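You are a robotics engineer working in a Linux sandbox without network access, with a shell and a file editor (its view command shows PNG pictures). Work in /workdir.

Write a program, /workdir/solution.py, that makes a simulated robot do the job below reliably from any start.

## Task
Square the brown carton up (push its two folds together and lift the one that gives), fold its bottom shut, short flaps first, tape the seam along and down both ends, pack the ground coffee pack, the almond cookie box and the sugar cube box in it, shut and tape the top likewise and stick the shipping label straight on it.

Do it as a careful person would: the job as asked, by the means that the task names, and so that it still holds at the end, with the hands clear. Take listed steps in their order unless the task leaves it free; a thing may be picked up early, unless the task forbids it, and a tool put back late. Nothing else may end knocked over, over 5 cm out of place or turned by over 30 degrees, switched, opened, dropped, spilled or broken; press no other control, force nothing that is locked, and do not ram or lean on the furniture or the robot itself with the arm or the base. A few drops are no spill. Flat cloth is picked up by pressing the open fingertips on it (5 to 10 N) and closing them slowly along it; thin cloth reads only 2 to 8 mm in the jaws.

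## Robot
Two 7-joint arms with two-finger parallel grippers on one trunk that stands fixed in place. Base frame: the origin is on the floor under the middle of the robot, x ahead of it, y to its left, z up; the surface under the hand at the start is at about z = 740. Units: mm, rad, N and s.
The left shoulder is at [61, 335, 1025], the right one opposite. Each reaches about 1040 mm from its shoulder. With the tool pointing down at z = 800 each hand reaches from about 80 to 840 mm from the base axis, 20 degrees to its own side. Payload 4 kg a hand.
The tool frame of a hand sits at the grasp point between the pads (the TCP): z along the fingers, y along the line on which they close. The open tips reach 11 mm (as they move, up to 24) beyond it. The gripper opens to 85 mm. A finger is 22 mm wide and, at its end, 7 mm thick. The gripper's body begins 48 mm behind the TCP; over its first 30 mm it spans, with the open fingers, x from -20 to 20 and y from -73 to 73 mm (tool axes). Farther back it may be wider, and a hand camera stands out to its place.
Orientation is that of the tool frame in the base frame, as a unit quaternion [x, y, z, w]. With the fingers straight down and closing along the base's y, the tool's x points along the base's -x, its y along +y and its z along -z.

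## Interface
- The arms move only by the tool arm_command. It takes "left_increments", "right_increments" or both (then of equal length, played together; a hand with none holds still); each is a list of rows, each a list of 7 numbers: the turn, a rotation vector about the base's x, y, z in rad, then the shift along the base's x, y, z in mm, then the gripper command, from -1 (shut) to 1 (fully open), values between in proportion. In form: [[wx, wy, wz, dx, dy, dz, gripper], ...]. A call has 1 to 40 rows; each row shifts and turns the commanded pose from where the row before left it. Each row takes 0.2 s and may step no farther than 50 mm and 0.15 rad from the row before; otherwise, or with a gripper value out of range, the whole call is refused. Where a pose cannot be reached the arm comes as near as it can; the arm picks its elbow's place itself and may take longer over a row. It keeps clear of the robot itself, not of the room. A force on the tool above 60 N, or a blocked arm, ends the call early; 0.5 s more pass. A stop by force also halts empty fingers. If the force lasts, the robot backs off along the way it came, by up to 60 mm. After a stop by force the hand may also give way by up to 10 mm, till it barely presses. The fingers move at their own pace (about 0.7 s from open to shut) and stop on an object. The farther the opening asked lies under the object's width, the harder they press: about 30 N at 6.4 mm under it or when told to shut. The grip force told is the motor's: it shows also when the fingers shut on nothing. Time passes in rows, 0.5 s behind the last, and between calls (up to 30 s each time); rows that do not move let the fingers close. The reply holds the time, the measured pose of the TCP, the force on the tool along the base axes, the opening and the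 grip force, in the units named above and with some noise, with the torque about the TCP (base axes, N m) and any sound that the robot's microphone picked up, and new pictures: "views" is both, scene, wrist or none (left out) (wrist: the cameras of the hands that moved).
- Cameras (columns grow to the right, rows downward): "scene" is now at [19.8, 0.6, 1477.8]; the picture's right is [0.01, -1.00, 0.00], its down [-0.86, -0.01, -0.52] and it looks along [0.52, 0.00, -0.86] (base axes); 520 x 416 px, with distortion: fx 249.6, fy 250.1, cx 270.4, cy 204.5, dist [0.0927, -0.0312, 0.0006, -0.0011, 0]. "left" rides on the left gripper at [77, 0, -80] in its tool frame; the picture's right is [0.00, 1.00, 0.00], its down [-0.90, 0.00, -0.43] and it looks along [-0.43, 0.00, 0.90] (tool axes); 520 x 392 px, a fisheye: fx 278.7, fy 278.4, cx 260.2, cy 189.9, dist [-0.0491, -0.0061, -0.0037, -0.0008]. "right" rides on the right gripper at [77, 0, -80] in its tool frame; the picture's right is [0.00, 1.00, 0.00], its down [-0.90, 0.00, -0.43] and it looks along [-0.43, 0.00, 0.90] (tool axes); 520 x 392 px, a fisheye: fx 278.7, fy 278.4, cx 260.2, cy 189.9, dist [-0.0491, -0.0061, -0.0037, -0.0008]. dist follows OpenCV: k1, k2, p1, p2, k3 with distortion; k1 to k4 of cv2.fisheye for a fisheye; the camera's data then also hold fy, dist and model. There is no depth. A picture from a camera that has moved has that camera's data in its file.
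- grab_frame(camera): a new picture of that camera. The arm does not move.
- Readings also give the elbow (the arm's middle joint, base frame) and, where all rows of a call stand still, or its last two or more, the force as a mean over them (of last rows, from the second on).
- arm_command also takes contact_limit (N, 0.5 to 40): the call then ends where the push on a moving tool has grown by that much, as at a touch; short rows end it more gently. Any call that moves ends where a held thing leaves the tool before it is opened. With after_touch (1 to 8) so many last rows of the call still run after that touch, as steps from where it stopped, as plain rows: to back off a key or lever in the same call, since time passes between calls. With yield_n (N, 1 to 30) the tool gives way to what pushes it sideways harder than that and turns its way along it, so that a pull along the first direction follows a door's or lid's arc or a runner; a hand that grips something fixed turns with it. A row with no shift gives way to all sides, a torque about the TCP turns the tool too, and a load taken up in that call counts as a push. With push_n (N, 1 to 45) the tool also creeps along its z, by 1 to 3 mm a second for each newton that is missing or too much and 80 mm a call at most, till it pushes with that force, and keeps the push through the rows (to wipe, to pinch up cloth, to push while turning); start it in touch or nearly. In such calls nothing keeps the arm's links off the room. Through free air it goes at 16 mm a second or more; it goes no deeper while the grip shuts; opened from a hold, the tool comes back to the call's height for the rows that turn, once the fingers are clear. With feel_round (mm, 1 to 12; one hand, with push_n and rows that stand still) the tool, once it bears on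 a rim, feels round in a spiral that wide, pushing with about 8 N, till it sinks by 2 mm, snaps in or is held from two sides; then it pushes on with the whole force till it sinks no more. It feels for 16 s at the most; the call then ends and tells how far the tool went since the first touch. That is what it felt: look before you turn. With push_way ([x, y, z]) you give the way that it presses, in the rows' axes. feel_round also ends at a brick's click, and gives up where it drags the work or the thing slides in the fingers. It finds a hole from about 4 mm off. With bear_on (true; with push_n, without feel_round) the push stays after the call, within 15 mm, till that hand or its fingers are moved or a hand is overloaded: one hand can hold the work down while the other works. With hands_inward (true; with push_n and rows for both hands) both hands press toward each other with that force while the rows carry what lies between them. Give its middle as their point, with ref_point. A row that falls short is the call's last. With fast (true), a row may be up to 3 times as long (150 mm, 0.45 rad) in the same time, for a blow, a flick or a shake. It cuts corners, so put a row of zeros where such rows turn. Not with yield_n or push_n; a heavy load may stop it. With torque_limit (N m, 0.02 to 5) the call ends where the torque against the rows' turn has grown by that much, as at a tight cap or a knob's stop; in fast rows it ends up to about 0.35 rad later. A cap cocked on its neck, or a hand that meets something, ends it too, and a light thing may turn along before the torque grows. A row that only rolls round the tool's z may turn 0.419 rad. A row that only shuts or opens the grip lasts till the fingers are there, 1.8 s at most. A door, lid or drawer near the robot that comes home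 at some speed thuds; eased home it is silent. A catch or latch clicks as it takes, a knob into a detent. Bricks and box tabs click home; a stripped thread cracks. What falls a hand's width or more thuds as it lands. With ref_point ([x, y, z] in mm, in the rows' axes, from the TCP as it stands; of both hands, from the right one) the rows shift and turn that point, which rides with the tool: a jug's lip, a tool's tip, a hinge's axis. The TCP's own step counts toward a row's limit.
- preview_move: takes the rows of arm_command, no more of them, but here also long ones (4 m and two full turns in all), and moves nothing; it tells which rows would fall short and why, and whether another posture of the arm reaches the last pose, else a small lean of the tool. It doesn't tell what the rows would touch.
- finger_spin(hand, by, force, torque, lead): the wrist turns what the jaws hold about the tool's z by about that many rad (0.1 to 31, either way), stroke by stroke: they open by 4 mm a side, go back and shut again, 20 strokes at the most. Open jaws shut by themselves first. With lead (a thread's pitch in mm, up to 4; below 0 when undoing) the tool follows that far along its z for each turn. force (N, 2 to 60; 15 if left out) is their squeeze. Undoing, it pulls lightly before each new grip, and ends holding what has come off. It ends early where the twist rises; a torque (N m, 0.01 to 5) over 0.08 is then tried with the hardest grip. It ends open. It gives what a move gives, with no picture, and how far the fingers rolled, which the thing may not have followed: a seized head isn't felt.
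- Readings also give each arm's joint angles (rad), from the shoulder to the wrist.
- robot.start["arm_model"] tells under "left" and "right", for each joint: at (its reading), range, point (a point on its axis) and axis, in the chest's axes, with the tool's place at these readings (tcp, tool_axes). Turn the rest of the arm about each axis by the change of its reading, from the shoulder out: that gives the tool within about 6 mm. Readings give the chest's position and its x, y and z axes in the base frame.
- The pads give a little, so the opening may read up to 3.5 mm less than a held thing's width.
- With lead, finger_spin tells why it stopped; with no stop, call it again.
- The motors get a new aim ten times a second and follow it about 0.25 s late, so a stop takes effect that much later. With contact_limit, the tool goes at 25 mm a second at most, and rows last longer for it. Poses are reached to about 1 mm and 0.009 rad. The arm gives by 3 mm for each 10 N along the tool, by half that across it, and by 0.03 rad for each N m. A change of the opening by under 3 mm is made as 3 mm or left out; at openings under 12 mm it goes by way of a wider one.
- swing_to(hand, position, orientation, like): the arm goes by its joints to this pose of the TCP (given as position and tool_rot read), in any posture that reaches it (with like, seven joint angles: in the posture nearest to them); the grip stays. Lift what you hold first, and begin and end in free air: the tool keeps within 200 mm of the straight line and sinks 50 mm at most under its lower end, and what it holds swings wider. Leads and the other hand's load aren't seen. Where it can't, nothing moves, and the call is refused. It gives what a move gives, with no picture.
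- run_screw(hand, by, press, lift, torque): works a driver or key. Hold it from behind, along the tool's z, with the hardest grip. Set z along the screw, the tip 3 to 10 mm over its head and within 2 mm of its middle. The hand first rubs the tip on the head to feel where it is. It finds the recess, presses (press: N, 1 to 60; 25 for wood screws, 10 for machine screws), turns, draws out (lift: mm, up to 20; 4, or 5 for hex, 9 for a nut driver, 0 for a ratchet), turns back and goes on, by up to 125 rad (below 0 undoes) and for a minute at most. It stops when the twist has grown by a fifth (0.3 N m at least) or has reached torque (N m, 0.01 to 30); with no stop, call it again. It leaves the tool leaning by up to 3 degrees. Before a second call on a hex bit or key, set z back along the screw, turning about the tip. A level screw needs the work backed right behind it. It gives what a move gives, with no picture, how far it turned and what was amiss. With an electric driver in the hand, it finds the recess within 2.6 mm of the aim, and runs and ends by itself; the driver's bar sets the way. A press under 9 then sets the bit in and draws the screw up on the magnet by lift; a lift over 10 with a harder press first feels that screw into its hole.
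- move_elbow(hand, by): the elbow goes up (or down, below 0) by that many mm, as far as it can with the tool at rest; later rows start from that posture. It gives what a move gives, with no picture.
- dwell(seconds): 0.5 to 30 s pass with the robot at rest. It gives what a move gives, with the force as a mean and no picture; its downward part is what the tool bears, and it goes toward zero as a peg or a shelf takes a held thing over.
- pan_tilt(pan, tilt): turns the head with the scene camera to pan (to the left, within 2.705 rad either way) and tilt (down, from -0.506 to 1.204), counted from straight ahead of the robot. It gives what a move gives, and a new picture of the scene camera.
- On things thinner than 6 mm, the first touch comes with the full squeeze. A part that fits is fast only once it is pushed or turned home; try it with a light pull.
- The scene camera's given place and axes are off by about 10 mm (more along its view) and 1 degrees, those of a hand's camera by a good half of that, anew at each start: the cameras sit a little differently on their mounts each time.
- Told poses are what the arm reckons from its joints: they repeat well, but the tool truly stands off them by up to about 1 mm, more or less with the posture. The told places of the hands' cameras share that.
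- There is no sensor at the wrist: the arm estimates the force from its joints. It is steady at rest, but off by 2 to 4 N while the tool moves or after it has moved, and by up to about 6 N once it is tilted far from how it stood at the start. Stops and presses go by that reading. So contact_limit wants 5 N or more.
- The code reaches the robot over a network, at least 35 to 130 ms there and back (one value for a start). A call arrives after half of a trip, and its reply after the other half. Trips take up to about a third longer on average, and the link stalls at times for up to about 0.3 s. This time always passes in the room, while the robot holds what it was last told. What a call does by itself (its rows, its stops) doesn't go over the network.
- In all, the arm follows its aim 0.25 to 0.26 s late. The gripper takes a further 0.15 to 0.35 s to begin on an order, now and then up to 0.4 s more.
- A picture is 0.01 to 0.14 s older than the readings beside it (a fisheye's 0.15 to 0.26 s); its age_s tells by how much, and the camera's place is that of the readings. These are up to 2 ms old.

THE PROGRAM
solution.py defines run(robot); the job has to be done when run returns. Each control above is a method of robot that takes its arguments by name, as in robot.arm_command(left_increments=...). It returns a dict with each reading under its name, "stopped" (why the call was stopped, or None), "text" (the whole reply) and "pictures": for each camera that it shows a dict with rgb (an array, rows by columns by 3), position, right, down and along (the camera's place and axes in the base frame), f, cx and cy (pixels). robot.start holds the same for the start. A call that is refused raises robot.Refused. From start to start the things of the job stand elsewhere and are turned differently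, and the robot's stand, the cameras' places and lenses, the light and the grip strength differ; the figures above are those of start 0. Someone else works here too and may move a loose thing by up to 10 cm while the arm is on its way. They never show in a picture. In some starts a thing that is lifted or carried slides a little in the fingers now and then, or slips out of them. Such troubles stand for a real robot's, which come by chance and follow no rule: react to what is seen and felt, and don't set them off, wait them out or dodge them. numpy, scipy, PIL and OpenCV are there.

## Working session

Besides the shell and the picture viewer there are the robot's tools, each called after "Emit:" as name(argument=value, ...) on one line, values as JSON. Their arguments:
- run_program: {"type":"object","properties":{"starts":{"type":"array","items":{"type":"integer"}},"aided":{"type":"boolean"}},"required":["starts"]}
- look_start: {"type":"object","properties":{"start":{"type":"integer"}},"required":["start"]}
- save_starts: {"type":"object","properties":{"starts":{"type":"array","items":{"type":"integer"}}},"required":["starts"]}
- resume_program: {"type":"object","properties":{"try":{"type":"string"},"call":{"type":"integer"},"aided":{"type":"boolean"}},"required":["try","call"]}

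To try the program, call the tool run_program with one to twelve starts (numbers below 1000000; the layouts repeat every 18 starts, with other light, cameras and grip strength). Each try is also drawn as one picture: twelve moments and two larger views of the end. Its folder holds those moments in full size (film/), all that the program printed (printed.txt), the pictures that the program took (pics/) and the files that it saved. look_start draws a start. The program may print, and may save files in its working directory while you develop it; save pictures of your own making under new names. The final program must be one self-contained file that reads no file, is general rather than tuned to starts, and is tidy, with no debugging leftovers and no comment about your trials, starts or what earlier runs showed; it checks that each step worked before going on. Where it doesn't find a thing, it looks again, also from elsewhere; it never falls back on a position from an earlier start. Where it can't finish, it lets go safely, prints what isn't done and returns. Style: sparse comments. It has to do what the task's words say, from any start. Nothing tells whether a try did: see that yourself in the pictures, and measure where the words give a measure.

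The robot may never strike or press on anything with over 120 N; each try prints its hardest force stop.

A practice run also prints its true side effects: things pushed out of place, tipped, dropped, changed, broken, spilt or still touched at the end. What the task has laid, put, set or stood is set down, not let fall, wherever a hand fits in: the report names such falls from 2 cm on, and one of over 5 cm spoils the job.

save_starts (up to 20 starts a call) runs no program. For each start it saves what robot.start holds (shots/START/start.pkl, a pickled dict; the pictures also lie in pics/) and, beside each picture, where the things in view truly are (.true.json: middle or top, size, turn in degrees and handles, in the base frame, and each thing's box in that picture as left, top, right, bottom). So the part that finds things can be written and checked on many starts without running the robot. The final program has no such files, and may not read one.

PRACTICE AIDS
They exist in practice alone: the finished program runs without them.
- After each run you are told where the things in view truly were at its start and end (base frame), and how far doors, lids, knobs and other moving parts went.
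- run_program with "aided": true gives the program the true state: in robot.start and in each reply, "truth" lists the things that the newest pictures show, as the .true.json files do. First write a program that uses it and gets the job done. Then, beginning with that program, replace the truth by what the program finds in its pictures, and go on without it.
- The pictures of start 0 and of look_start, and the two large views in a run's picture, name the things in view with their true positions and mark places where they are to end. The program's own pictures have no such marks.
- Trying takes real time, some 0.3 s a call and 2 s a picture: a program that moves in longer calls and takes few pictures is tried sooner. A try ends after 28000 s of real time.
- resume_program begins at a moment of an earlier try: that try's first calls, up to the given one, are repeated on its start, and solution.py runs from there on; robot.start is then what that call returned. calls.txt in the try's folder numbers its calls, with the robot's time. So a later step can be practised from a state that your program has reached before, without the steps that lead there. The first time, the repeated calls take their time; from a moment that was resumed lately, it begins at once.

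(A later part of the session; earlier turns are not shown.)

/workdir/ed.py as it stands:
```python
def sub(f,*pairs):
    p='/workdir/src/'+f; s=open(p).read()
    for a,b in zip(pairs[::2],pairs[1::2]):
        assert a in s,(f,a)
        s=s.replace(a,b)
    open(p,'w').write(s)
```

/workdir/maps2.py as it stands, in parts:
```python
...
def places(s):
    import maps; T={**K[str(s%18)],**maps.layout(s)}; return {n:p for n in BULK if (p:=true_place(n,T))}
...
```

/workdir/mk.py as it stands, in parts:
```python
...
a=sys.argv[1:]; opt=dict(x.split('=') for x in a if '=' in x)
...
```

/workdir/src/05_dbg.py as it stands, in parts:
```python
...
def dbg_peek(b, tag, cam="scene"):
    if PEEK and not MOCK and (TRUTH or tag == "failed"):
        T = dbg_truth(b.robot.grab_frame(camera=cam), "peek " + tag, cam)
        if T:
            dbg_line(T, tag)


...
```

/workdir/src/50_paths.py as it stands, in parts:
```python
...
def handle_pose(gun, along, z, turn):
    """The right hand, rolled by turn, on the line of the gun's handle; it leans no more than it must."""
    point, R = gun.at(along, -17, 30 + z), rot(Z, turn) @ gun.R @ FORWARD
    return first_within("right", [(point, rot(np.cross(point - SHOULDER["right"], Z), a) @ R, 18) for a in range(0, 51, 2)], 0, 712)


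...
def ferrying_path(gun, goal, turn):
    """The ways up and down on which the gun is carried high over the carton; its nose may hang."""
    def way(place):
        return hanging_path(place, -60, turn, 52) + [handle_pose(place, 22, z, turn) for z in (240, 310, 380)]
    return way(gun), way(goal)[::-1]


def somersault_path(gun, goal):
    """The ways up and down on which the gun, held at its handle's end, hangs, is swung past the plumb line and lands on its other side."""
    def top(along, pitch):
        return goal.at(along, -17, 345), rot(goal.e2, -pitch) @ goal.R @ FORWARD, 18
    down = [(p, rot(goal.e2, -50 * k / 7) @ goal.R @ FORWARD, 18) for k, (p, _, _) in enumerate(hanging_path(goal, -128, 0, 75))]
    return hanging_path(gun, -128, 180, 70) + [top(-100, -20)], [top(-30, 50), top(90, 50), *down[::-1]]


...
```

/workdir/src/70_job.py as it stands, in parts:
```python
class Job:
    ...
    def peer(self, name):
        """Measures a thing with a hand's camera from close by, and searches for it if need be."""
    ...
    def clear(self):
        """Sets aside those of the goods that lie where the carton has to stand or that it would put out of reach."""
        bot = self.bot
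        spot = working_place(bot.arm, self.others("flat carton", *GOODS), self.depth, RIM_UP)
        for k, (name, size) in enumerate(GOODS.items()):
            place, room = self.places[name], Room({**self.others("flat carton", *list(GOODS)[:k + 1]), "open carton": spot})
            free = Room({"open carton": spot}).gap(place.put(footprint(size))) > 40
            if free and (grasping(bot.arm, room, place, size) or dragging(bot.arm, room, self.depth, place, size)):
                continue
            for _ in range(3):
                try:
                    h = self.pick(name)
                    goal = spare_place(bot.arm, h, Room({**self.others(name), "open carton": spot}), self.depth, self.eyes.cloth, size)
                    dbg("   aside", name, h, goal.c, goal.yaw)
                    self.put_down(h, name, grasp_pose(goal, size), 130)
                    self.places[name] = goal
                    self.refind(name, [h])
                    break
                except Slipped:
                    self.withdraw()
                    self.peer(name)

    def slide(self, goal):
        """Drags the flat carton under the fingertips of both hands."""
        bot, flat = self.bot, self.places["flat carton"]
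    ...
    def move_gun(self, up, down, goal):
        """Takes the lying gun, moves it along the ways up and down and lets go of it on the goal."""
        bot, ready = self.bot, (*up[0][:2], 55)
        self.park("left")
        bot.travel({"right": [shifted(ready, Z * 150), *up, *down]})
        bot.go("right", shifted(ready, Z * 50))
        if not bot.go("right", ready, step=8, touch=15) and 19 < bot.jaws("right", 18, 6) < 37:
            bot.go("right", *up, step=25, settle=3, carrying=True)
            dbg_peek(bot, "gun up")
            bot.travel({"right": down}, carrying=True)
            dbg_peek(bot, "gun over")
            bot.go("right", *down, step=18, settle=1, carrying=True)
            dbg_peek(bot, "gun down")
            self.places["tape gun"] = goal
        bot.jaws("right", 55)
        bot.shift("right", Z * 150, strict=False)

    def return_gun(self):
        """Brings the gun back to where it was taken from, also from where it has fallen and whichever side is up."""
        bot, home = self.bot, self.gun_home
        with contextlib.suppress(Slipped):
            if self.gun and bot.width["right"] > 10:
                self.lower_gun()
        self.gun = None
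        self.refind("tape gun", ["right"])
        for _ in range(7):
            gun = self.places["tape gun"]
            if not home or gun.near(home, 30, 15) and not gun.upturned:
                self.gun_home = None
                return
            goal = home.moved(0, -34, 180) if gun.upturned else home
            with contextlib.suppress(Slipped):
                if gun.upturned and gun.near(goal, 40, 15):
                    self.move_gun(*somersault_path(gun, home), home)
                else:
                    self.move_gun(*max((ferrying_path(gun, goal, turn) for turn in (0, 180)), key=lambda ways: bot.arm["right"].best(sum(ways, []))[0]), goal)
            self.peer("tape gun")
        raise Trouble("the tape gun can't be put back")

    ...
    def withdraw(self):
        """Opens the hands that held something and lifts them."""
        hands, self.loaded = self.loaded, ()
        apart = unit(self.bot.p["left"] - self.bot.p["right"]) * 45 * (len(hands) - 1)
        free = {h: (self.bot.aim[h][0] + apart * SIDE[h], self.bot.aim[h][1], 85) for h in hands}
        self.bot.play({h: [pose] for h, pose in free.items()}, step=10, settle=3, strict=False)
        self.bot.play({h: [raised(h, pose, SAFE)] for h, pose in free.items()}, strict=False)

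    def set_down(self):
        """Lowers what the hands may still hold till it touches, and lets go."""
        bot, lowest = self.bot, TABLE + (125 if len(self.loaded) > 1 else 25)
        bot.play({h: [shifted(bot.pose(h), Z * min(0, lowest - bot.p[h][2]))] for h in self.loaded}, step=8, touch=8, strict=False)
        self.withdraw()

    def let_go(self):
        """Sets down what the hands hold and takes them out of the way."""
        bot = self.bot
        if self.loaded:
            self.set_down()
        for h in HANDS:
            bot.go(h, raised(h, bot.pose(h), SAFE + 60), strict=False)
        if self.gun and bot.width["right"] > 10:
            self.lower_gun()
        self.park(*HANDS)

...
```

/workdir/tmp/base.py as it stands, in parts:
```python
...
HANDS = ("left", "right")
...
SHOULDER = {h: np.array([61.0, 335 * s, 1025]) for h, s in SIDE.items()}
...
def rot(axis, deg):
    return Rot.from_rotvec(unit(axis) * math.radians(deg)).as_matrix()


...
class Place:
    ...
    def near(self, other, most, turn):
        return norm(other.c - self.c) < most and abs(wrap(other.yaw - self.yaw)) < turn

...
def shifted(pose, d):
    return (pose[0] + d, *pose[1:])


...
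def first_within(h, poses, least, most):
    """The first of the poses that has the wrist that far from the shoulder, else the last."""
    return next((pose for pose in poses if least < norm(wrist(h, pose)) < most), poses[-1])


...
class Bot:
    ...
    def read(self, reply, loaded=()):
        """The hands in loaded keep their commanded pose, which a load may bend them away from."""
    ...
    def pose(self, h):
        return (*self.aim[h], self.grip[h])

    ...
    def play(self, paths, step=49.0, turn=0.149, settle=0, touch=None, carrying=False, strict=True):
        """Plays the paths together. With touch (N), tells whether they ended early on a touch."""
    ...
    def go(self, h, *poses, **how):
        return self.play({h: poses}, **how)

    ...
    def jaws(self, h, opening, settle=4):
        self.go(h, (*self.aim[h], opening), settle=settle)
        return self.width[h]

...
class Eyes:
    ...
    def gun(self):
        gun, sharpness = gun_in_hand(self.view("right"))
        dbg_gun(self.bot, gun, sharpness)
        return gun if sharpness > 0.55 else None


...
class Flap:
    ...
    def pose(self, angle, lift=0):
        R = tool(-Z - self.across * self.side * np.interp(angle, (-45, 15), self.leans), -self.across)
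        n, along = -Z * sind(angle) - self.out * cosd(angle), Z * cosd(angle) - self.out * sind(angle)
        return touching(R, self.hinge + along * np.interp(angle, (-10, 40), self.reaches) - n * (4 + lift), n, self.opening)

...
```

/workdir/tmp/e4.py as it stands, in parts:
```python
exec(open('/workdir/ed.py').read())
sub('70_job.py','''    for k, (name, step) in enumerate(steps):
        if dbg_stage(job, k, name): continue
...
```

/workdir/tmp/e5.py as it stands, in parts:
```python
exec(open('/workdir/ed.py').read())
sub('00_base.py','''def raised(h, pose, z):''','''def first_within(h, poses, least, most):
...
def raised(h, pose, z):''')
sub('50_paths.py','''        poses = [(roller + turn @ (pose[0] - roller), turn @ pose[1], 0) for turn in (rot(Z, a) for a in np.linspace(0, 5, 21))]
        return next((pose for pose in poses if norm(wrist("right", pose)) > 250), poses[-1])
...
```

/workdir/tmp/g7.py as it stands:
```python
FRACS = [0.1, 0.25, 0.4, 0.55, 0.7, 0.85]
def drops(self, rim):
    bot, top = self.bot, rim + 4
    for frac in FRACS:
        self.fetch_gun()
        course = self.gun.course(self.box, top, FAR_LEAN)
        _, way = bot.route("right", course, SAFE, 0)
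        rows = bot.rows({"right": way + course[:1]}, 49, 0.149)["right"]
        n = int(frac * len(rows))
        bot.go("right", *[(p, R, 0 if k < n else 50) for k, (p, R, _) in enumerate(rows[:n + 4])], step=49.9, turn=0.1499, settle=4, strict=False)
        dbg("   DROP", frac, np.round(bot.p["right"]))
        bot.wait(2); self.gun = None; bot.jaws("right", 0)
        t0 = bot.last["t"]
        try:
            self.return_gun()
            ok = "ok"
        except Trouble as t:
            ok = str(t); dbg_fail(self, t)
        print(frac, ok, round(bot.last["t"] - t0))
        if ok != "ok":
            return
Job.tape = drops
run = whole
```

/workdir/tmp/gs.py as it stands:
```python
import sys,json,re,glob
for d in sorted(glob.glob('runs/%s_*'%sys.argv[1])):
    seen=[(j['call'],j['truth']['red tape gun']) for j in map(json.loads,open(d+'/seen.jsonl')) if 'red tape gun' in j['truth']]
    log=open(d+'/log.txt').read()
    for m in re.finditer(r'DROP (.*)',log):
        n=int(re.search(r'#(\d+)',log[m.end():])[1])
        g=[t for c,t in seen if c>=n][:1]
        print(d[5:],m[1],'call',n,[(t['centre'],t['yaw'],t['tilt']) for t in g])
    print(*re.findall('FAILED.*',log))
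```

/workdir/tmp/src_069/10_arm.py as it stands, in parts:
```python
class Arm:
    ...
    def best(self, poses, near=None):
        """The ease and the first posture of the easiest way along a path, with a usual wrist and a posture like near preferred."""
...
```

```bash
cd /workdir && cat > tmp/e1.py <<'EOF'
exec(open('/workdir/ed.py').read())
sub('50_paths.py', '''    return first_within("right", [(point, rot(np.cross(point - SHOULDER["right"], Z), a) @ R, 18) for a in range(0, 51, 2)], 0, 712)''',
'''    leans = sorted(range(-30, 51, 2), key=lambda a: (abs(a), a > 0))
    return first_within("right", [(point, rot(np.cross(point - SHOULDER["right"], Z), a) @ R, 18) for a in leans], 262, 712)''')
sub('70_job.py', '''            with contextlib.suppress(Slipped):
                if gun.upturned and gun.near(goal, 40, 15):
                    self.move_gun(*somersault_path(gun, home), home)
                else:
                    self.move_gun(*max((ferrying_path(gun, goal, turn) for turn in (0, 180)), key=lambda ways: bot.arm["right"].best(sum(ways, []))[0]), goal)
            self.peer("tape gun")''',
'''            ways = sorted((ferrying_path(gun, goal, turn) for turn in (0, 180)), key=lambda ways: -bot.arm["right"].best(sum(ways, []))[0])[missed % 2]
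            try:
                if gun.upturned and gun.near(goal, 40, 15):
                    self.move_gun(*somersault_path(gun, home), home)
                else:
                    self.move_gun(*ways, goal)
            except (Slipped, Short) as trouble:
                missed += isinstance(trouble, Short)
                self.set_down()
            self.peer("tape gun")''',
'''        bot, home = self.bot, self.gun_home
        with contextlib.suppress(Slipped):''', '''        bot, home, missed = self.bot, self.gun_home, 0
        with contextlib.suppress(Slipped):''',
'''            bot.go("right", *up, step=25, settle=3, carrying=True)
            dbg_peek(bot, "gun up")''', '''            self.loaded = ("right",)
            bot.go("right", *up, step=25, settle=3, carrying=True)
            dbg_peek(bot, "gun up")''',
'''            self.places["tape gun"] = goal
        bot.jaws("right", 55)''', '''            self.places["tape gun"], self.loaded = goal, ()
        bot.jaws("right", 55)''')
EOF
cp -r src tmp/src_075 && python3 tmp/e1.py && cat tmp/g6.py && cat src/10_arm.py && ls runs | tail -20
```

```text
def drops(self, rim):
    bot, top = self.bot, rim + 4
    for frac in FRACS:
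        self.fetch_gun()
        course = self.gun.course(self.box, top, FAR_LEAN)
        _, way = bot.route("right", course, SAFE, 0)
        rows = bot.rows({"right": way + course[:1]}, 49, 0.149)["right"]
        n = int(frac * len(rows))
        bot.go("right", *[(p, R, 0 if k < n else 50) for k, (p, R, _) in enumerate(rows[:n + 4])], step=49.9, turn=0.1499, settle=4, strict=False)
        dbg("   DROP", frac, np.round(bot.p["right"]))
        bot.wait(2); self.gun = None; bot.jaws("right", 0)
        t0 = bot.last["t"]
        try:
            self.return_gun()
            ok = "ok"
        except Trouble as t:
            ok = str(t); dbg_fail(self, t)
        print(frac, ok, round(bot.last["t"] - t0))
        if ok != "ok":
            return
Job.tape = drops
run = whole


class Arm:
    """Kinematics of one arm, in the base frame."""

    def __init__(self, start, hand):
        m = start["arm_model"][hand]
        axes, chest = np.array(start["chest axes"], float).T, vec(*start["chest position"])
        self.side = SIDE[hand]
        self.at, self.range = vec(*m["at"]), np.array(m["range"])
        self.point = np.array(m["point"]) @ axes.T + chest
        self.axis = np.array([unit(axes @ a) for a in m["axis"]])
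        self.tcp = axes @ m["tcp"] + chest
        self.R = Rot.from_matrix(axes @ np.array(m["tool_axes"]).T).as_matrix()
        self.K = np.array([np.cross(np.eye(3), a) for a in self.axis])
        self.KK = self.K @ self.K

    def forward(self, q):
        d = (q - self.at)[:, None, None]
        turns = np.eye(3) + np.sin(d) * self.K + (1 - np.cos(d)) * self.KK
        R, t, points, axes = np.eye(3), np.zeros(3), np.zeros((7, 3)), np.zeros((7, 3))
        for i in range(7):
            points[i], axes[i] = R @ self.point[i] + t, R @ self.axis[i]
            R = R @ turns[i]
            t = points[i] - R @ self.point[i]
        return R @ self.tcp + t, R @ self.R, points, axes

    def inverse(self, p, R, q, rounds=40, fixed=None):
        q = np.array(q, float)
        for _ in range(rounds):
            tcp, Rq, points, axes = self.forward(q)
            e = np.concatenate([(p - tcp) / 300, cv2.Rodrigues(R @ Rq.T)[0][:, 0]])
            if e @ e < 2e-5:
                return q, True
            arm = (tcp - points) / 300
            J = np.hstack([axes[:, [1, 2, 0]] * arm[:, [2, 0, 1]] - axes[:, [2, 0, 1]] * arm[:, [1, 2, 0]], axes]).T
            if fixed is not None:
                J[:, fixed] = 0
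            dq = J.T @ np.linalg.solve(J @ J.T + 1e-3 * np.eye(6), e)
            q = np.clip(q + dq * min(1, 0.4 / max(np.abs(dq).max(), 1e-9)), self.range[:, 0], self.range[:, 1])
        return q, False

    def ease(self, q):
        """How far a posture is from the joints' ends, a straight wrist or shoulder, the table and the other arm."""
        tcp, _, (*_, elbow, _, _, _), _ = self.forward(q)
        room = np.minimum(q - self.range[:, 0], self.range[:, 1] - q) * [1, 1, 1, 3, 1, 2, 1]
        return min(room.min(), 0.25 + 0.6 * abs(q[5]), 0.04 + 0.55 * max(q[1], 0), (elbow[2] - 900) / 250,
                   (self.side * elbow[1] - min(110, self.side * tcp[1] + 140)) / 200)

    def follow(self, q, poses, floor=-1.0):
        """The least ease along a path that starts in posture q."""
        p, R = self.forward(q)[:2]
        worst = 9.0
        for p1, R1, *_ in poses:
            a = turn_between(R, R1)
            n = int(max(norm(p1 - p) / 90, norm(a) / 0.3)) + 1
            for k in range(1, n + 1):
                q, ok = self.inverse(p + (p1 - p) * k / n, cv2.Rodrigues(a * k / n)[0] @ R, q, 8)
                worst = min(worst, self.ease(q)) if ok else -1.0
                if worst <= floor:
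                    return worst
            p, R = p1, R1
        return worst

    def postures(self, p, R):
        """Postures that reach a pose, for several places of the elbow and both ways of the wrist."""
        for q3 in (-0.6, -0.3, -0.9, 0.0, -1.2, 0.3, -1.5):
            for q5, q7 in ((0, 0), (0, 2), (0, -2), (-1.8, 0), (1.8, 0), (-1.8, 2), (-1.8, -2)):
                q, ok = self.inverse(p, R, [-0.1, 0.7, q3, 1.7, q5, 1.1, q7], 25, fixed=2)
                if ok:
                    other = q * [1, 1, 1, 1, 1, -1, 1]
                    other[[4, 6]] -= math.pi * np.sign(q[[4, 6]])
                    yield from (q, other)
                    break

    def best(self, poses, near=None):
        """The ease and the first posture of the easiest way along a path, with a usual wrist and a posture like near preferred."""
        top, choice = -1.0, None
        for q in self.postures(*poses[0][:2]):
            share = (0.3 if q[5] < 0 else 1) * (1 if near is None else 1 - 0.06 * np.abs(q - near).max())
            ease = min(self.follow(q, poses, top / share if top > 0 else top), 0.5)
            score = ease * share if ease > 0 else ease
            if score > top:
                top, choice = score, q
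        return top, choice
063_start319
064_start319
065_start319
066_start319
067_start319
068_start323
069_start323
070_start323
071_start323
072_start323
073_start200
073_start219
073_start230
073_start241
073_start252
073_start263
073_start271
073_start55
074_start230
075_start230
```

```bash
cd /workdir && cat > tmp/e2.py <<'EOF'
exec(open('/workdir/ed.py').read())
sub('70_job.py', '''            except (Slipped, Short) as trouble:
                missed += isinstance(trouble, Short)
                self.set_down()
''', '''            except Slipped:
                self.loaded = ()
            except Short:
                missed += 1
                self.set_down()
''', '''        bot.play({h: [shifted(bot.pose(h), Z * min(0, lowest - bot.p[h][2]))] for h in self.loaded}, step=8, touch=8, strict=False)
        self.withdraw()
''', '''        if self.loaded:
            bot.play({h: [shifted(bot.pose(h), Z * min(0, lowest - bot.p[h][2]))] for h in self.loaded}, step=8, touch=8, strict=False)
            self.withdraw()
''', '''        if self.loaded:
            self.set_down()
        for h in HANDS:
            bot.go(h, raised''', '''        self.set_down()
        for h in HANDS:
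            bot.go(h, raised''')
EOF
python3 tmp/e2.py && (echo "FRACS = [0.25, 0.45, 0.65]"; cat tmp/g6.py) > tmp/g7.py; python3 exp.py tmp/g7.py resume=073_start230:4 until=5
```

```text
resume at call 105
2299 lines
```

Emit:
resume_program(try="073_start230", call=105, aided=true)

```text
start 230: the program ran to its end; ended at 583 s after 174 calls; force stops 0; side effects: none; picture: runs/076_start230/film.png
truly, at the start (base frame, mm): brown carton middle [429.0, -135.0, 742.0], turned -72.0 degrees; ground coffee pack middle [381.0, 84.0, 760.0], turned 1.0 degrees; brown carton inside top [387.0, -149.0, 813.0], turned -72.0 degrees; almond cookie box middle [442.0, 238.0, 759.0], turned -100.0 degrees; sugar cube box middle [512.0, 117.0, 755.0], turned 173.0 degrees; shipping label middle [668.0, 101.0, 815.0], turned -93.0 degrees; brown carton back top flap middle [555.0, -241.0, 751.0], turned to 0.0 degrees (shut 90.0, open 0.0); brown carton back wall middle [473.0, -268.0, 751.0], turned to 178.0 degrees (shut 90.0, open 0.0); brown carton front top flap middle [511.0, -108.0, 742.0], turned to 0.0 degrees (shut 90.0, open 0.0); brown carton left top flap middle [498.0, -81.0, 748.0], turned to 0.0 degrees (shut 90.0, open 0.0); brown carton left wall middle [420.0, -107.0, 748.0], turned to 2.0 degrees (shut 90.0, open 0.0); brown carton back bottom flap middle [391.0, -295.0, 751.0], turned to 0.0 degrees (shut 90.0, open 0.0); brown carton front bottom flap middle [347.0, -162.0, 742.0], turned to 0.0 degrees (shut 90.0, open 0.0); brown carton left bottom flap middle [341.0, -133.0, 748.0], turned to 0.0 degrees (shut 90.0, open 0.0); label feeder middle [698.0, 99.0, 777.0], turned -93.0 degrees; red tape gun middle [515.0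, -456.0, 769.0], turned 1.0 degrees
truly, at the end (base frame, mm): brown carton middle [465.0, 19.0, 861.0], turned -177.0 degrees; ground coffee pack middle [381.0, 84.0, 760.0], turned 1.0 degrees; brown carton inside top [469.0, -52.0, 906.0], turned -177.0 degrees; almond cookie box middle [442.0, 238.0, 759.0], turned -100.0 degrees; sugar cube box middle [512.0, 117.0, 755.0], turned 173.0 degrees; shipping label middle [668.0, 101.0, 815.0], turned -93.0 degrees; red tape gun middle [538.0, -456.0, 769.0], turned 1.0 degrees; red napkin middle [652.0, 371.0, 748.0], its own corners [[622.0, 498.0, 741.0], [691.0, 316.0, 754.0], [669.0, 418.0, 755.0], [780.0, 365.0, 749.0]], 36% lying open; brown carton back bottom flap middle [470.0, -96.0, 934.0], turned to 52.3 degrees (shut 90.0, open 0.0); brown carton back wall middle [472.0, -124.0, 861.0], turned to 90.6 degrees (shut 90.0, open 0.0); brown carton front bottom flap middle [466.0, -9.0, 934.0], turned to 51.9 degrees (shut 90.0, open 0.0); brown carton left bottom flap middle [534.0, -48.0, 910.0], turned to 87.3 degrees (shut 90.0, open 0.0); brown carton back top flap middle [472.0, -125.0, 775.0], turned to -0.7 degrees (shut 90.0, open 0.0); brown carton right bottom flap middle [402.0, -57.0, 910.0], turned to 87.3 degrees (shut 90.0, open 0.0)
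truly, parts that move: brown carton back top flap turns from 90 (shut) to 0 (open) degrees: 0 at the start, -0.7 to 1.2 on the way, -0.7 at the end; brown carton back wall turns from 90 (shut) to 0 (open) degrees: 178 at the start, 90.6 to 178 on the way, 90.6 at the end; brown carton front top flap turns from 90 (shut) to 0 (open) degrees: 0 at the start, 0 to 1.7 on the way, 1.7 at the end; brown carton left top flap turns from 90 (shut) to 0 (open) degrees: 0 at the start, 0 to 0 on the way, 0 at the end; brown carton left wall turns from 90 (shut) to 0 (open) degrees: 2 at the start, 2 to 89.4 on the way, 89.4 at the end; brown carton back bottom flap turns from 90 (shut) to 0 (open) degrees: 0 at the start, 0 to 90.3 on the way, 52.3 at the end; brown carton front bottom flap turns from 90 (shut) to 0 (open) degrees: 0 at the start, 0 to 90.3 on the way, 51.9 at the end; brown carton left bottom flap turns from 90 (shut) to 0 (open) degrees: 0 at the start, 0 to 90 on the way, 87.3 at the end
0.25 ok 88
0.45 ok 84
0.65 ok 112
```

```bash
cd /workdir && python3 tmp/gs.py 076 | cut -c1-220 | head -40; python3 mk.py final && python3 - <<'EOF'
import ast,builtins
src=open('/workdir/solution.py').read()
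t=ast.parse(src)
defs={}
for n in ast.walk(t):
    if isinstance(n,(ast.FunctionDef,ast.ClassDef)): defs[n.name]=n.lineno
for n in t.body:
    if isinstance(n,ast.Assign):
        for x in ast.walk(n.targets[0]):
            if isinstance(x,ast.Name): defs[x.id]=n.lineno
used=set()
for n in ast.walk(t):
    if isinstance(n,ast.Name) and isinstance(n.ctx,ast.Load): used.add(n.id)
    if isinstance(n,ast.Attribute): used.add(n.attr)
print("unused",[k for k in defs if k not in used and not k.startswith('__')])
stored={n.id for n in ast.walk(t) if isinstance(n,ast.Name) and isinstance(n.ctx,ast.Store)}|{a.arg for n in ast.walk(t) if isinstance(n,ast.arguments) for a in n.args+n.kwonlyargs+([n.vararg] if n.vararg else [])+([n.kwarg] if n.kwarg else [])}|set(defs)|{(a.asname or a.name).split('.')[0] for n in ast.walk(t) if isinstance(n,(ast.Import,ast.ImportFrom)) for a in n.names}|{n.name for n in ast.walk(t) if isinstance(n,ast.ExceptHandler)}
print("undefined",{n.id for n in ast.walk(t) if isinstance(n,ast.Name) and n.id not in stored and not hasattr(builtins,n.id)})
EOF
grep -n "dbg\|MOCK\|DROPS\|truth\|open(" solution.py | head; cp solution.py tmp/final_v3.py; rm -rf tmp/src_076; cp -r src tmp/src_076
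```

```text
076_start230 0.25 [ 393. -382. 1088.] call 115 [([473.0, -350.0, 1097.0], -5.0, 135)]
076_start230 0.45 [ 450. -354. 1117.] call 172 [([489.0, -261.0, 767.0], -117.0, 176)]
076_start230 0.65 [ 565. -296. 1154.] call 224 [([719.0, -241.0, 767.0], -99.0, 176)]

2001 lines
unused ['run']
undefined set()
1468:    def see_open(self, rim, splay):
1525:            self.see_open(RIM_DOWN, 0)
1537:            self.see_open(RIM_UP, 0)
1560:        self.see_open(rim, 0.45 * angle)
1875:        self.see_open(RIM_UP, SPLAY * 2 / 3)
```

Emit:
run_program(starts=[324,325,326,327,328,329,330,331,332,333,334,335], aided=false)

```text
start 324: the program ran to its end; ended at 929 s after 419 calls; force stops 0; side effects: none; picture: runs/077_start324/film.png
truly, at the start (base frame, mm): brown carton middle [360.0, -152.0, 742.0], turned -106.0 degrees; ground coffee pack middle [356.0, 32.0, 760.0], turned 5.0 degrees; brown carton inside top [317.0, -140.0, 813.0], turned -106.0 degrees; almond cookie box middle [275.0, 252.0, 759.0], turned -153.0 degrees; sugar cube box middle [463.0, 172.0, 755.0], turned 114.0 degrees; shipping label middle [531.0, 30.0, 815.0], turned -93.0 degrees; label feeder middle [561.0, 29.0, 777.0], turned -93.0 degrees; brown carton front top flap middle [442.0, -177.0, 742.0], turned to 0.0 degrees (shut 90.0, open 0.0); brown carton back top flap middle [403.0, -311.0, 751.0], turned to 0.0 degrees (shut 90.0, open 0.0); brown carton left top flap middle [447.0, -147.0, 748.0], turned to 0.0 degrees (shut 90.0, open 0.0); red tape gun middle [456.0, -470.0, 769.0], turned 5.0 degrees; carton leaflet middle [785.0, -183.0, 873.0], turned -91.0 degrees; brown carton left wall middle [368.0, -124.0, 748.0], turned to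 2.0 degrees (shut 90.0, open 0.0); brown carton back wall middle [320.0, -287.0, 751.0], turned to 178.0 degrees (shut 90.0, open 0.0); red napkin middle [553.0, 371.0, 748.0], its own corners [[522.0, 498.0, 741.0], [591.0, 316.0, 754.0], [569.0, 418.0, 755.0], [680.0, 365.0, 749.0]], 36% lying open; brown carton left bottom flap middle [289.0, -100.0, 748.0], turned to 0.0 degrees (shut 90.0, open 0.0)
truly, at the end (base frame, mm): brown carton middle [446.0, -78.0, 792.0], turned 20.0 degrees; shipping label middle [461.0, -109.0, 845.0], turned -70.0 degrees; red tape gun middle [471.0, -471.0, 769.0], turned 3.0 degrees; red napkin middle [553.0, 371.0, 748.0], its own corners [[522.0, 498.0, 741.0], [591.0, 316.0, 754.0], [569.0, 418.0, 755.0], [680.0, 365.0, 749.0]], 36% lying open; brown carton back top flap middle [488.0, -177.0, 843.0], turned to 90.0 degrees (shut 90.0, open 0.0); brown carton back wall middle [500.0, -211.0, 792.0], turned to 92.6 degrees (shut 90.0, open 0.0); brown carton left top flap middle [410.0, -165.0, 839.0], turned to 89.9 degrees (shut 90.0, open 0.0); brown carton left wall middle [377.0, -179.0, 792.0], turned to 87.4 degrees (shut 90.0, open 0.0); brown carton right top flap middle [536.0, -124.0, 839.0], turned to 89.9 degrees (shut 90.0, open 0.0); brown carton front top flap middle [458.0, -112.0, 843.0], turned to 90.2 degrees (shut 90.0, open 0.0)
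truly, parts that move: brown carton front top flap turns from 90 (shut) to 0 (open) degrees: 0 at the start, -13.5 to 90.3 on the way, 90.2 at the end; brown carton back top flap turns from 90 (shut) to 0 (open) degrees: 0 at the start, -26.6 to 90.3 on the way, 90 at the end; brown carton left top flap turns from 90 (shut) to 0 (open) degrees: 0 at the start, 0 to 106.5 on the way, 89.9 at the end; brown carton left wall turns from 90 (shut) to 0 (open) degrees: 2 at the start, 2 to 128.9 on the way, 87.4 at the end; brown carton back wall turns from 90 (shut) to 0 (open) degrees: 178 at the start, 51.1 to 178 on the way, 92.6 at the end; brown carton left bottom flap turns from 90 (shut) to 0 (open) degrees: 0 at the start, 0 to 111.2 on the way, 89.7 at the end; brown carton back bottom flap turns from 90 (shut) to 0 (open) degrees: 0 at the start, -50.1 to 90.3 on the way, 90 at the end; brown carton front bottom flap turns from 90 (shut) to 0 (open) degrees: 0 at the start, -28.9 to 90.9 on the way, 90 at the end
The taping was broken off: the held thing slipped out.

start 325: the program ran to its end; ended at 703 s after 320 calls; force stops 0; side effects: none; picture: runs/077_start325/film.png
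truly, at the start (base frame, mm): brown carton middle [518.0, -214.0, 742.0], turned -31.0 degrees; ground coffee pack middle [307.0, -26.0, 760.0], turned -1.0 degrees; brown carton inside top [495.0, -252.0, 813.0], turned -31.0 degrees; almond cookie box middle [290.0, 109.0, 759.0], turned -11.0 degrees; sugar cube box middle [431.0, 22.0, 755.0], turned -124.0 degrees; shipping label middle [582.0, 26.0, 815.0], turned -85.0 degrees; label feeder middle [612.0, 29.0, 777.0], turned -85.0 degrees; brown carton back bottom flap middle [593.0, -361.0, 751.0], turned to 0.0 degrees (shut 90.0, open 0.0); brown carton front bottom flap middle [473.0, -288.0, 742.0], turned to 0.0 degrees (shut 90.0, open 0.0); brown carton left bottom flap middle [450.0, -269.0, 748.0], turned to 0.0 degrees (shut 90.0, open 0.0); brown carton back wall middle [638.0, -287.0, 751.0], turned to 178.0 degrees (shut 90.0, open 0.0); brown carton left wall middle [492.0, -199.0, 748.0], turned to 2.0 degrees (shut 90.0, open 0.0); red napkin middle [602.0, 271.0, 748.0], its own corners [[572.0, 398.0, 741.0], [641.0, 216.0, 754.0], [619.0, 318.0, 755.0], [730.0, 265.0, 749.0]], 36% lying open; red tape gun middle [425.0, -581.0, 769.0], turned 6.0 degrees; brown carton left top flap middle [535.0, -128.0, 748.0], turned to 0.0 degrees (shut 90.0, open 0.0); brown carton back top flap middle [683.0, -214.0, 751.0], turned to 0.0 degrees (shut 90.0, open 0.0)
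truly, at the end (base frame, mm): brown carton middle [502.0, -155.0, 792.0], turned 16.0 degrees; shipping label middle [516.0, -189.0, 845.0], turned -75.0 degrees; red tape gun middle [425.0, -583.0, 769.0], turned 5.0 degrees; brown carton back top flap middle [538.0, -257.0, 843.0], turned to 90.1 degrees (shut 90.0, open 0.0); brown carton left top flap middle [461.0, -240.0, 839.0], turned to 89.9 degrees (shut 90.0, open 0.0); brown carton back wall middle [548.0, -291.0, 792.0], turned to 92.8 degrees (shut 90.0, open 0.0); red napkin middle [602.0, 271.0, 748.0], its own corners [[572.0, 398.0, 741.0], [641.0, 216.0, 754.0], [619.0, 318.0, 755.0], [730.0, 265.0, 749.0]], 36% lying open; brown carton left wall middle [427.0, -251.0, 792.0], turned to 87.2 degrees (shut 90.0, open 0.0); brown carton front top flap middle [512.0, -189.0, 843.0], turned to 90.2 degrees (shut 90.0, open 0.0); brown carton right top flap middle [589.0, -206.0, 839.0], turned to 89.9 degrees (shut 90.0, open 0.0); brown carton right wall middle [623.0, -195.0, 792.0], turned to 87.2 degrees (shut 90.0, open 0.0)
truly, parts that move: brown carton back bottom flap turns from 90 (shut) to 0 (open) degrees: 0 at the start, -40.1 to 90.3 on the way, 90 at the end; brown carton front bottom flap turns from 90 (shut) to 0 (open) degrees: 0 at the start, -41.8 to 90.9 on the way, 90 at the end; brown carton left bottom flap turns from 90 (shut) to 0 (open) degrees: 0 at the start, 0 to 111 on the way, 89.7 at the end; brown carton back wall turns from 90 (shut) to 0 (open) degrees: 178 at the start, 51.3 to 178 on the way, 92.8 at the end; brown carton left wall turns from 90 (shut) to 0 (open) degrees: 2 at the start, 2 to 128.7 on the way, 87.2 at the end; brown carton left top flap turns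 from 90 (shut) to 0 (open) degrees: 0 at the start, 0 to 107 on the way, 89.9 at the end; brown carton back top flap turns from 90 (shut) to 0 (open) degrees: 0 at the start, -76.9 to 90.3 on the way, 90.1 at the end; brown carton front top flap turns from 90 (shut) to 0 (open) degrees: 0 at the start, -77.7 to 90.3 on the way, 90.2 at the end

start 326: the program ran to its end; ended at 796 s after 372 calls; force stops 0; side effects: none; picture: runs/077_start326/film.png
truly, at the start (base frame, mm): brown carton middle [356.0, -51.0, 742.0], turned -92.0 degrees; ground coffee pack middle [312.0, 165.0, 760.0], turned 90.0 degrees; brown carton inside top [311.0, -50.0, 813.0], turned -92.0 degrees; almond cookie box middle [316.0, 297.0, 759.0], turned -21.0 degrees; sugar cube box middle [431.0, 173.0, 755.0], turned -70.0 degrees; shipping label middle [552.0, 194.0, 815.0], turned -81.0 degrees; brown carton back top flap middle [437.0, -194.0, 751.0], turned to 0.0 degrees (shut 90.0, open 0.0); brown carton front top flap middle [442.0, -54.0, 742.0], turned to 0.0 degrees (shut 90.0, open 0.0); brown carton left top flap middle [439.0, -24.0, 748.0], turned to 0.0 degrees (shut 90.0, open 0.0); label feeder middle [582.0, 199.0, 777.0], turned -81.0 degrees; brown carton back wall middle [351.0, -191.0, 751.0], turned to 178.0 degrees (shut 90.0, open 0.0); brown carton left wall middle [357.0, -21.0, 748.0], turned to 2.0 degrees (shut 90.0, open 0.0); carton leaflet middle [702.0, -136.0, 873.0], turned -93.0 degrees; red napkin middle [552.0, 421.0, 748.0], its own corners [[522.0, 548.0, 741.0], [591.0, 366.0, 754.0], [569.0, 468.0, 755.0], [680.0, 415.0, 749.0]], 36% lying open; brown carton back bottom flap middle [265.0, -188.0, 751.0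], turned to 0.0 degrees (shut 90.0, open 0.0); brown carton left bottom flap middle [275.0, -18.0, 748.0], turned to 0.0 degrees (shut 90.0, open 0.0)
truly, at the end (base frame, mm): brown carton middle [422.0, -117.0, 792.0], turned 15.0 degrees; shipping label middle [438.0, -149.0, 845.0], turned -76.0 degrees; red tape gun middle [377.0, -363.0, 769.0], turned 1.0 degrees; red napkin middle [552.0, 421.0, 748.0], its own corners [[522.0, 548.0, 741.0], [591.0, 366.0, 754.0], [569.0, 468.0, 755.0], [680.0, 415.0, 749.0]], 36% lying open; brown carton back top flap middle [456.0, -219.0, 843.0], turned to 90.0 degrees (shut 90.0, open 0.0); brown carton back wall middle [465.0, -254.0, 792.0], turned to 92.7 degrees (shut 90.0, open 0.0); label feeder middle [582.0, 199.0, 777.0], turned -81.0 degrees; brown carton left top flap middle [379.0, -201.0, 839.0], turned to 89.9 degrees (shut 90.0, open 0.0); brown carton right top flap middle [508.0, -169.0, 839.0], turned to 89.9 degrees (shut 90.0, open 0.0); brown carton left wall middle [345.0, -212.0, 792.0], turned to 87.3 degrees (shut 90.0, open 0.0); brown carton front top flap middle [431.0, -151.0, 843.0], turned to 90.2 degrees (shut 90.0, open 0.0); brown carton right wall middle [542.0, -159.0, 792.0], turned to 87.3 degrees (shut 90.0, open 0.0)
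truly, parts that move: brown carton back top flap turns from 90 (shut) to 0 (open) degrees: 0 at the start, -77.1 to 90.3 on the way, 90 at the end; brown carton front top flap turns from 90 (shut) to 0 (open) degrees: 0 at the start, -78.3 to 90.3 on the way, 90.2 at the end; brown carton left top flap turns from 90 (shut) to 0 (open) degrees: 0 at the start, 0 to 109.9 on the way, 89.9 at the end; brown carton back wall turns from 90 (shut) to 0 (open) degrees: 178 at the start, 51.3 to 178 on the way, 92.7 at the end; brown carton left wall turns from 90 (shut) to 0 (open) degrees: 2 at the start, 2 to 128.7 on the way, 87.3 at the end; brown carton back bottom flap turns from 90 (shut) to 0 (open) degrees: 0 at the start, -29.8 to 90.3 on the way, 90 at the end; brown carton left bottom flap turns from 90 (shut) to 0 (open) degrees: 0 at the start, 0 to 113.6 on the way, 89.7 at the end; brown carton front bottom flap turns from 90 (shut) to 0 (open) degrees: 0 at the start, -48 to 90.9 on the way, 90 at the end

start 327: the program ran to its end; ended at 730 s after 356 calls; force stops 0; side effects: none; picture: runs/077_start327/film.png
truly, at the start (base frame, mm): brown carton middle [433.0, -181.0, 742.0], turned -92.0 degrees; ground coffee pack middle [281.0, -91.0, 760.0], turned -88.0 degrees; brown carton inside top [389.0, -179.0, 813.0], turned -92.0 degrees; almond cookie box middle [325.0, 45.0, 759.0], turned 88.0 degrees; sugar cube box middle [475.0, -22.0, 755.0], turned 176.0 degrees; shipping label middle [567.0, 22.0, 815.0], turned -91.0 degrees; brown carton back wall middle [429.0, -321.0, 751.0], turned to 178.0 degrees (shut 90.0, open 0.0); brown carton back top flap middle [516.0, -323.0, 751.0], turned to 0.0 degrees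 (shut 90.0, open 0.0); brown carton back bottom flap middle [343.0, -318.0, 751.0], turned to 0.0 degrees (shut 90.0, open 0.0); label feeder middle [597.0, 22.0, 777.0], turned -91.0 degrees; brown carton left wall middle [434.0, -151.0, 748.0], turned to 2.0 degrees (shut 90.0, open 0.0); brown carton front top flap middle [520.0, -183.0, 742.0], turned to 0.0 degrees (shut 90.0, open 0.0); brown carton front bottom flap middle [347.0, -178.0, 742.0], turned to 0.0 degrees (shut 90.0, open 0.0); red tape gun middle [419.0, -553.0, 769.0], turned 1.0 degrees; brown carton left top flap middle [516.0, -153.0, 748.0], turned to 0.0 degrees (shut 90.0, open 0.0); brown carton left bottom flap middle [352.0, -148.0, 748.0], turned to 0.0 degrees (shut 90.0, open 0.0)
truly, at the end (base frame, mm): brown carton middle [454.0, -134.0, 792.0], turned 21.0 degrees; shipping label middle [470.0, -164.0, 845.0], turned -68.0 degrees; red tape gun middle [417.0, -556.0, 769.0], turned 0.0 degrees; brown carton back top flap middle [498.0, -233.0, 843.0], turned to 90.0 degrees (shut 90.0, open 0.0); brown carton left top flap middle [420.0, -222.0, 839.0], turned to 89.9 degrees (shut 90.0, open 0.0); brown carton back wall middle [511.0, -266.0, 792.0], turned to 92.6 degrees (shut 90.0, open 0.0); red napkin middle [602.0, 271.0, 748.0], its own corners [[572.0, 398.0, 741.0], [641.0, 216.0, 754.0], [619.0, 318.0, 755.0], [730.0, 265.0, 749.0]], 36% lying open; brown carton left wall middle [387.0, -236.0, 792.0], turned to 87.4 degrees (shut 90.0, open 0.0); brown carton front top flap middle [467.0, -167.0, 843.0], turned to 90.2 degrees (shut 90.0, open 0.0); brown carton right top flap middle [545.0, -178.0, 839.0], turned to 89.9 degrees (shut 90.0, open 0.0); carton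 leaflet middle [794.0, -332.0, 873.0], turned -77.0 degrees; brown carton right wall middle [578.0, -164.0, 792.0], turned to 87.4 degrees (shut 90.0, open 0.0)
truly, parts that move: brown carton back wall turns from 90 (shut) to 0 (open) degrees: 178 at the start, 50.9 to 178 on the way, 92.6 at the end; brown carton back top flap turns from 90 (shut) to 0 (open) degrees: 0 at the start, -75.5 to 90.3 on the way, 90 at the end; brown carton back bottom flap turns from 90 (shut) to 0 (open) degrees: 0 at the start, -39.1 to 90.2 on the way, 90 at the end; brown carton left wall turns from 90 (shut) to 0 (open) degrees: 2 at the start, 2 to 129.1 on the way, 87.4 at the end; brown carton front top flap turns from 90 (shut) to 0 (open) degrees: 0 at the start, -78.8 to 90.3 on the way, 90.2 at the end; brown carton front bottom flap turns from 90 (shut) to 0 (open) degrees: 0 at the start, -42.6 to 90.9 on the way, 90 at the end; brown carton left top flap turns from 90 (shut) to 0 (open) degrees: 0 at the start, 0 to 106.4 on the way, 89.9 at the end; brown carton left bottom flap turns from 90 (shut) to 0 (open) degrees: 0 at the start, 0 to 112.9 on the way, 89.7 at the end

start 328: the program ran to its end; ended at 704 s after 331 calls; force stops 0; side effects: none; picture: runs/077_start328/film.png
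truly, at the start (base frame, mm): brown carton middle [401.0, -117.0, 742.0], turned -80.0 degrees; ground coffee pack middle [268.0, 71.0, 760.0], turned 168.0 degrees; brown carton inside top [357.0, -125.0, 813.0], turned -80.0 degrees; almond cookie box middle [273.0, 234.0, 759.0], turned 123.0 degrees; sugar cube box middle [446.0, 121.0, 755.0], turned -172.0 degrees; shipping label middle [545.0, 132.0, 815.0], turned -78.0 degrees; brown carton back top flap middle [511.0, -239.0, 751.0], turned to 0.0 degrees (shut 90.0, open 0.0); brown carton back wall middle [426.0, -255.0, 751.0], turned to 178.0 degrees (shut 90.0, open 0.0); brown carton front top flap middle [486.0, -102.0, 742.0], turned to 0.0 degrees (shut 90.0, open 0.0); brown carton left top flap middle [477.0, -73.0, 748.0], turned to 0.0 degrees (shut 90.0, open 0.0); brown carton left wall middle [396.0, -87.0, 748.0], turned to 2.0 degrees (shut 90.0, open 0.0); label feeder middle [575.0, 138.0, 777.0], turned -78.0 degrees; brown carton back bottom flap middle [341.0, -270.0, 751.0], turned to 0.0 degrees (shut 90.0, open 0.0); carton leaflet middle [790.0, -173.0, 873.0], turned -94.0 degrees; brown carton front bottom flap middle [316.0, -132.0, 742.0], turned to 0.0 degrees (shut 90.0, open 0.0); red tape gun middle [461.0, -443.0, 769.0], turned 3.0 degrees
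truly, at the end (base frame, mm): brown carton middle [441.0, -99.0, 792.0], turned 22.0 degrees; shipping label middle [457.0, -130.0, 845.0], turned -69.0 degrees; red tape gun middle [465.0, -448.0, 769.0], turned 3.0 degrees; red napkin middle [553.0, 371.0, 748.0], its own corners [[522.0, 498.0, 741.0], [591.0, 316.0, 754.0], [569.0, 418.0, 755.0], [680.0, 365.0, 749.0]], 36% lying open; brown carton back top flap middle [485.0, -198.0, 843.0], turned to 89.9 degrees (shut 90.0, open 0.0); brown carton back wall middle [498.0, -231.0, 792.0], turned to 92.1 degrees (shut 90.0, open 0.0); brown carton left top flap middle [408.0, -188.0, 839.0], turned to 89.8 degrees (shut 90.0, open 0.0); label feeder middle [575.0, 138.0, 777.0], turned -78.0 degrees; brown carton left wall middle [375.0, -203.0, 792.0], turned to 87.9 degrees (shut 90.0, open 0.0); brown carton front top flap middle [454.0, -132.0, 843.0], turned to 90.2 degrees (shut 90.0, open 0.0); brown carton right top flap middle [531.0, -142.0, 839.0], turned to 89.8 degrees (shut 90.0, open 0.0)
truly, parts that move: brown carton back top flap turns from 90 (shut) to 0 (open) degrees: 0 at the start, -77.5 to 90.3 on the way, 89.9 at the end; brown carton back wall turns from 90 (shut) to 0 (open) degrees: 178 at the start, 50.9 to 178 on the way, 92.1 at the end; brown carton front top flap turns from 90 (shut) to 0 (open) degrees: 0 at the start, -72.1 to 90.3 on the way, 90.2 at the end; brown carton left top flap turns from 90 (shut) to 0 (open) degrees: 0 at the start, 0 to 107.1 on the way, 89.8 at the end; brown carton left wall turns from 90 (shut) to 0 (open) degrees: 2 at the start, 2 to 129.1 on the way, 87.9 at the end; brown carton back bottom flap turns from 90 (shut) to 0 (open) degrees: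 0 at the start, -51.4 to 90.3 on the way, 90 at the end; brown carton front bottom flap turns from 90 (shut) to 0 (open) degrees: 0 at the start, -26.8 to 90.9 on the way, 90 at the end; brown carton right wall turns from 90 (shut) to 0 (open) degrees: 2 at the start, 2 to 89.3 on the way, 87.9 at the end

start 329: the program ran to its end; ended at 672 s after 320 calls; force stops 0; side effects: none; picture: runs/077_start329/film.png
truly, at the start (base frame, mm): brown carton middle [567.0, -167.0, 742.0], turned -59.0 degrees; ground coffee pack middle [494.0, 28.0, 760.0], turned 9.0 degrees; brown carton inside top [529.0, -190.0, 813.0], turned -59.0 degrees; almond cookie box middle [498.0, 163.0, 759.0], turned 93.0 degrees; sugar cube box middle [614.0, 103.0, 755.0], turned -106.0 degrees; shipping label middle [706.0, 77.0, 815.0], turned -94.0 degrees; brown carton left bottom flap middle [481.0, -184.0, 748.0], turned to 0.0 degrees (shut 90.0, open 0.0); brown carton front bottom flap middle [494.0, -212.0, 742.0], turned to 0.0 degrees (shut 90.0, open 0.0); brown carton back bottom flap middle [567.0, -331.0, 751.0], turned to 0.0 degrees (shut 90.0, open 0.0); brown carton left wall middle [552.0, -141.0, 748.0], turned to 2.0 degrees (shut 90.0, open 0.0); brown carton back wall middle [640.0, -286.0, 751.0], turned to 178.0 degrees (shut 90.0, open 0.0); label feeder middle [736.0, 75.0, 777.0], turned -94.0 degrees; brown carton left top flap middle [622.0, -98.0, 748.0], turned to 0.0 degrees (shut 90.0, open 0.0); brown carton front top flap middle [641.0, -122.0, 742.0], turned to 0.0 degrees (shut 90.0, open 0.0); brown carton back top flap middle [714.0, -241.0, 751.0], turned to 0.0 degrees (shut 90.0, open 0.0); red napkin middle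 [752.0, 321.0, 748.0], its own corners [[722.0, 448.0, 741.0], [791.0, 267.0, 754.0], [769.0, 368.0, 755.0], [880.0, 315.0, 749.0]], 36% lying open
truly, at the end (base frame, mm): brown carton middle [511.0, -138.0, 792.0], turned 15.0 degrees; shipping label middle [524.0, -171.0, 845.0], turned -75.0 degrees; red tape gun middle [606.0, -509.0, 769.0], turned -6.0 degrees; brown carton back top flap middle [545.0, -241.0, 843.0], turned to 90.1 degrees (shut 90.0, open 0.0); brown carton left top flap middle [468.0, -222.0, 839.0], turned to 89.9 degrees (shut 90.0, open 0.0); brown carton back wall middle [554.0, -275.0, 792.0], turned to 92.7 degrees (shut 90.0, open 0.0); brown carton left wall middle [434.0, -233.0, 792.0], turned to 87.3 degrees (shut 90.0, open 0.0); brown carton front top flap middle [520.0, -173.0, 843.0], turned to 90.2 degrees (shut 90.0, open 0.0); brown carton right top flap middle [597.0, -191.0, 839.0], turned to 89.9 degrees (shut 90.0, open 0.0); red napkin middle [752.0, 321.0, 748.0], its own corners [[722.0, 448.0, 741.0], [791.0, 267.0, 754.0], [769.0, 368.0, 755.0], [880.0, 315.0, 749.0]], 36% lying open
truly, parts that move: brown carton left bottom flap turns from 90 (shut) to 0 (open) degrees: 0 at the start, 0 to 112.4 on the way, 89.7 at the end; brown carton front bottom flap turns from 90 (shut) to 0 (open) degrees: 0 at the start, -41.4 to 90.9 on the way, 90 at the end; brown carton back bottom flap turns from 90 (shut) to 0 (open) degrees: 0 at the start, -39.6 to 90.3 on the way, 90 at the end; brown carton left wall turns from 90 (shut) to 0 (open) degrees: 2 at the start, 2 to 129 on the way, 87.3 at the end; brown carton back wall turns from 90 (shut) to 0 (open) degrees: 178 at the start, 51 to 178 on the way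, 92.7 at the end; brown carton left top flap turns from 90 (shut) to 0 (open) degrees: 0 at the start, 0 to 107.7 on the way, 89.9 at the end; brown carton front top flap turns from 90 (shut) to 0 (open) degrees: 0 at the start, -77.3 to 90.3 on the way, 90.2 at the end; brown carton back top flap turns from 90 (shut) to 0 (open) degrees: 0 at the start, -76.3 to 90.3 on the way, 90.1 at the end

start 330: the program ran to its end; ended at 685 s after 320 calls; force stops 0; side effects: none; picture: runs/077_start330/film.png
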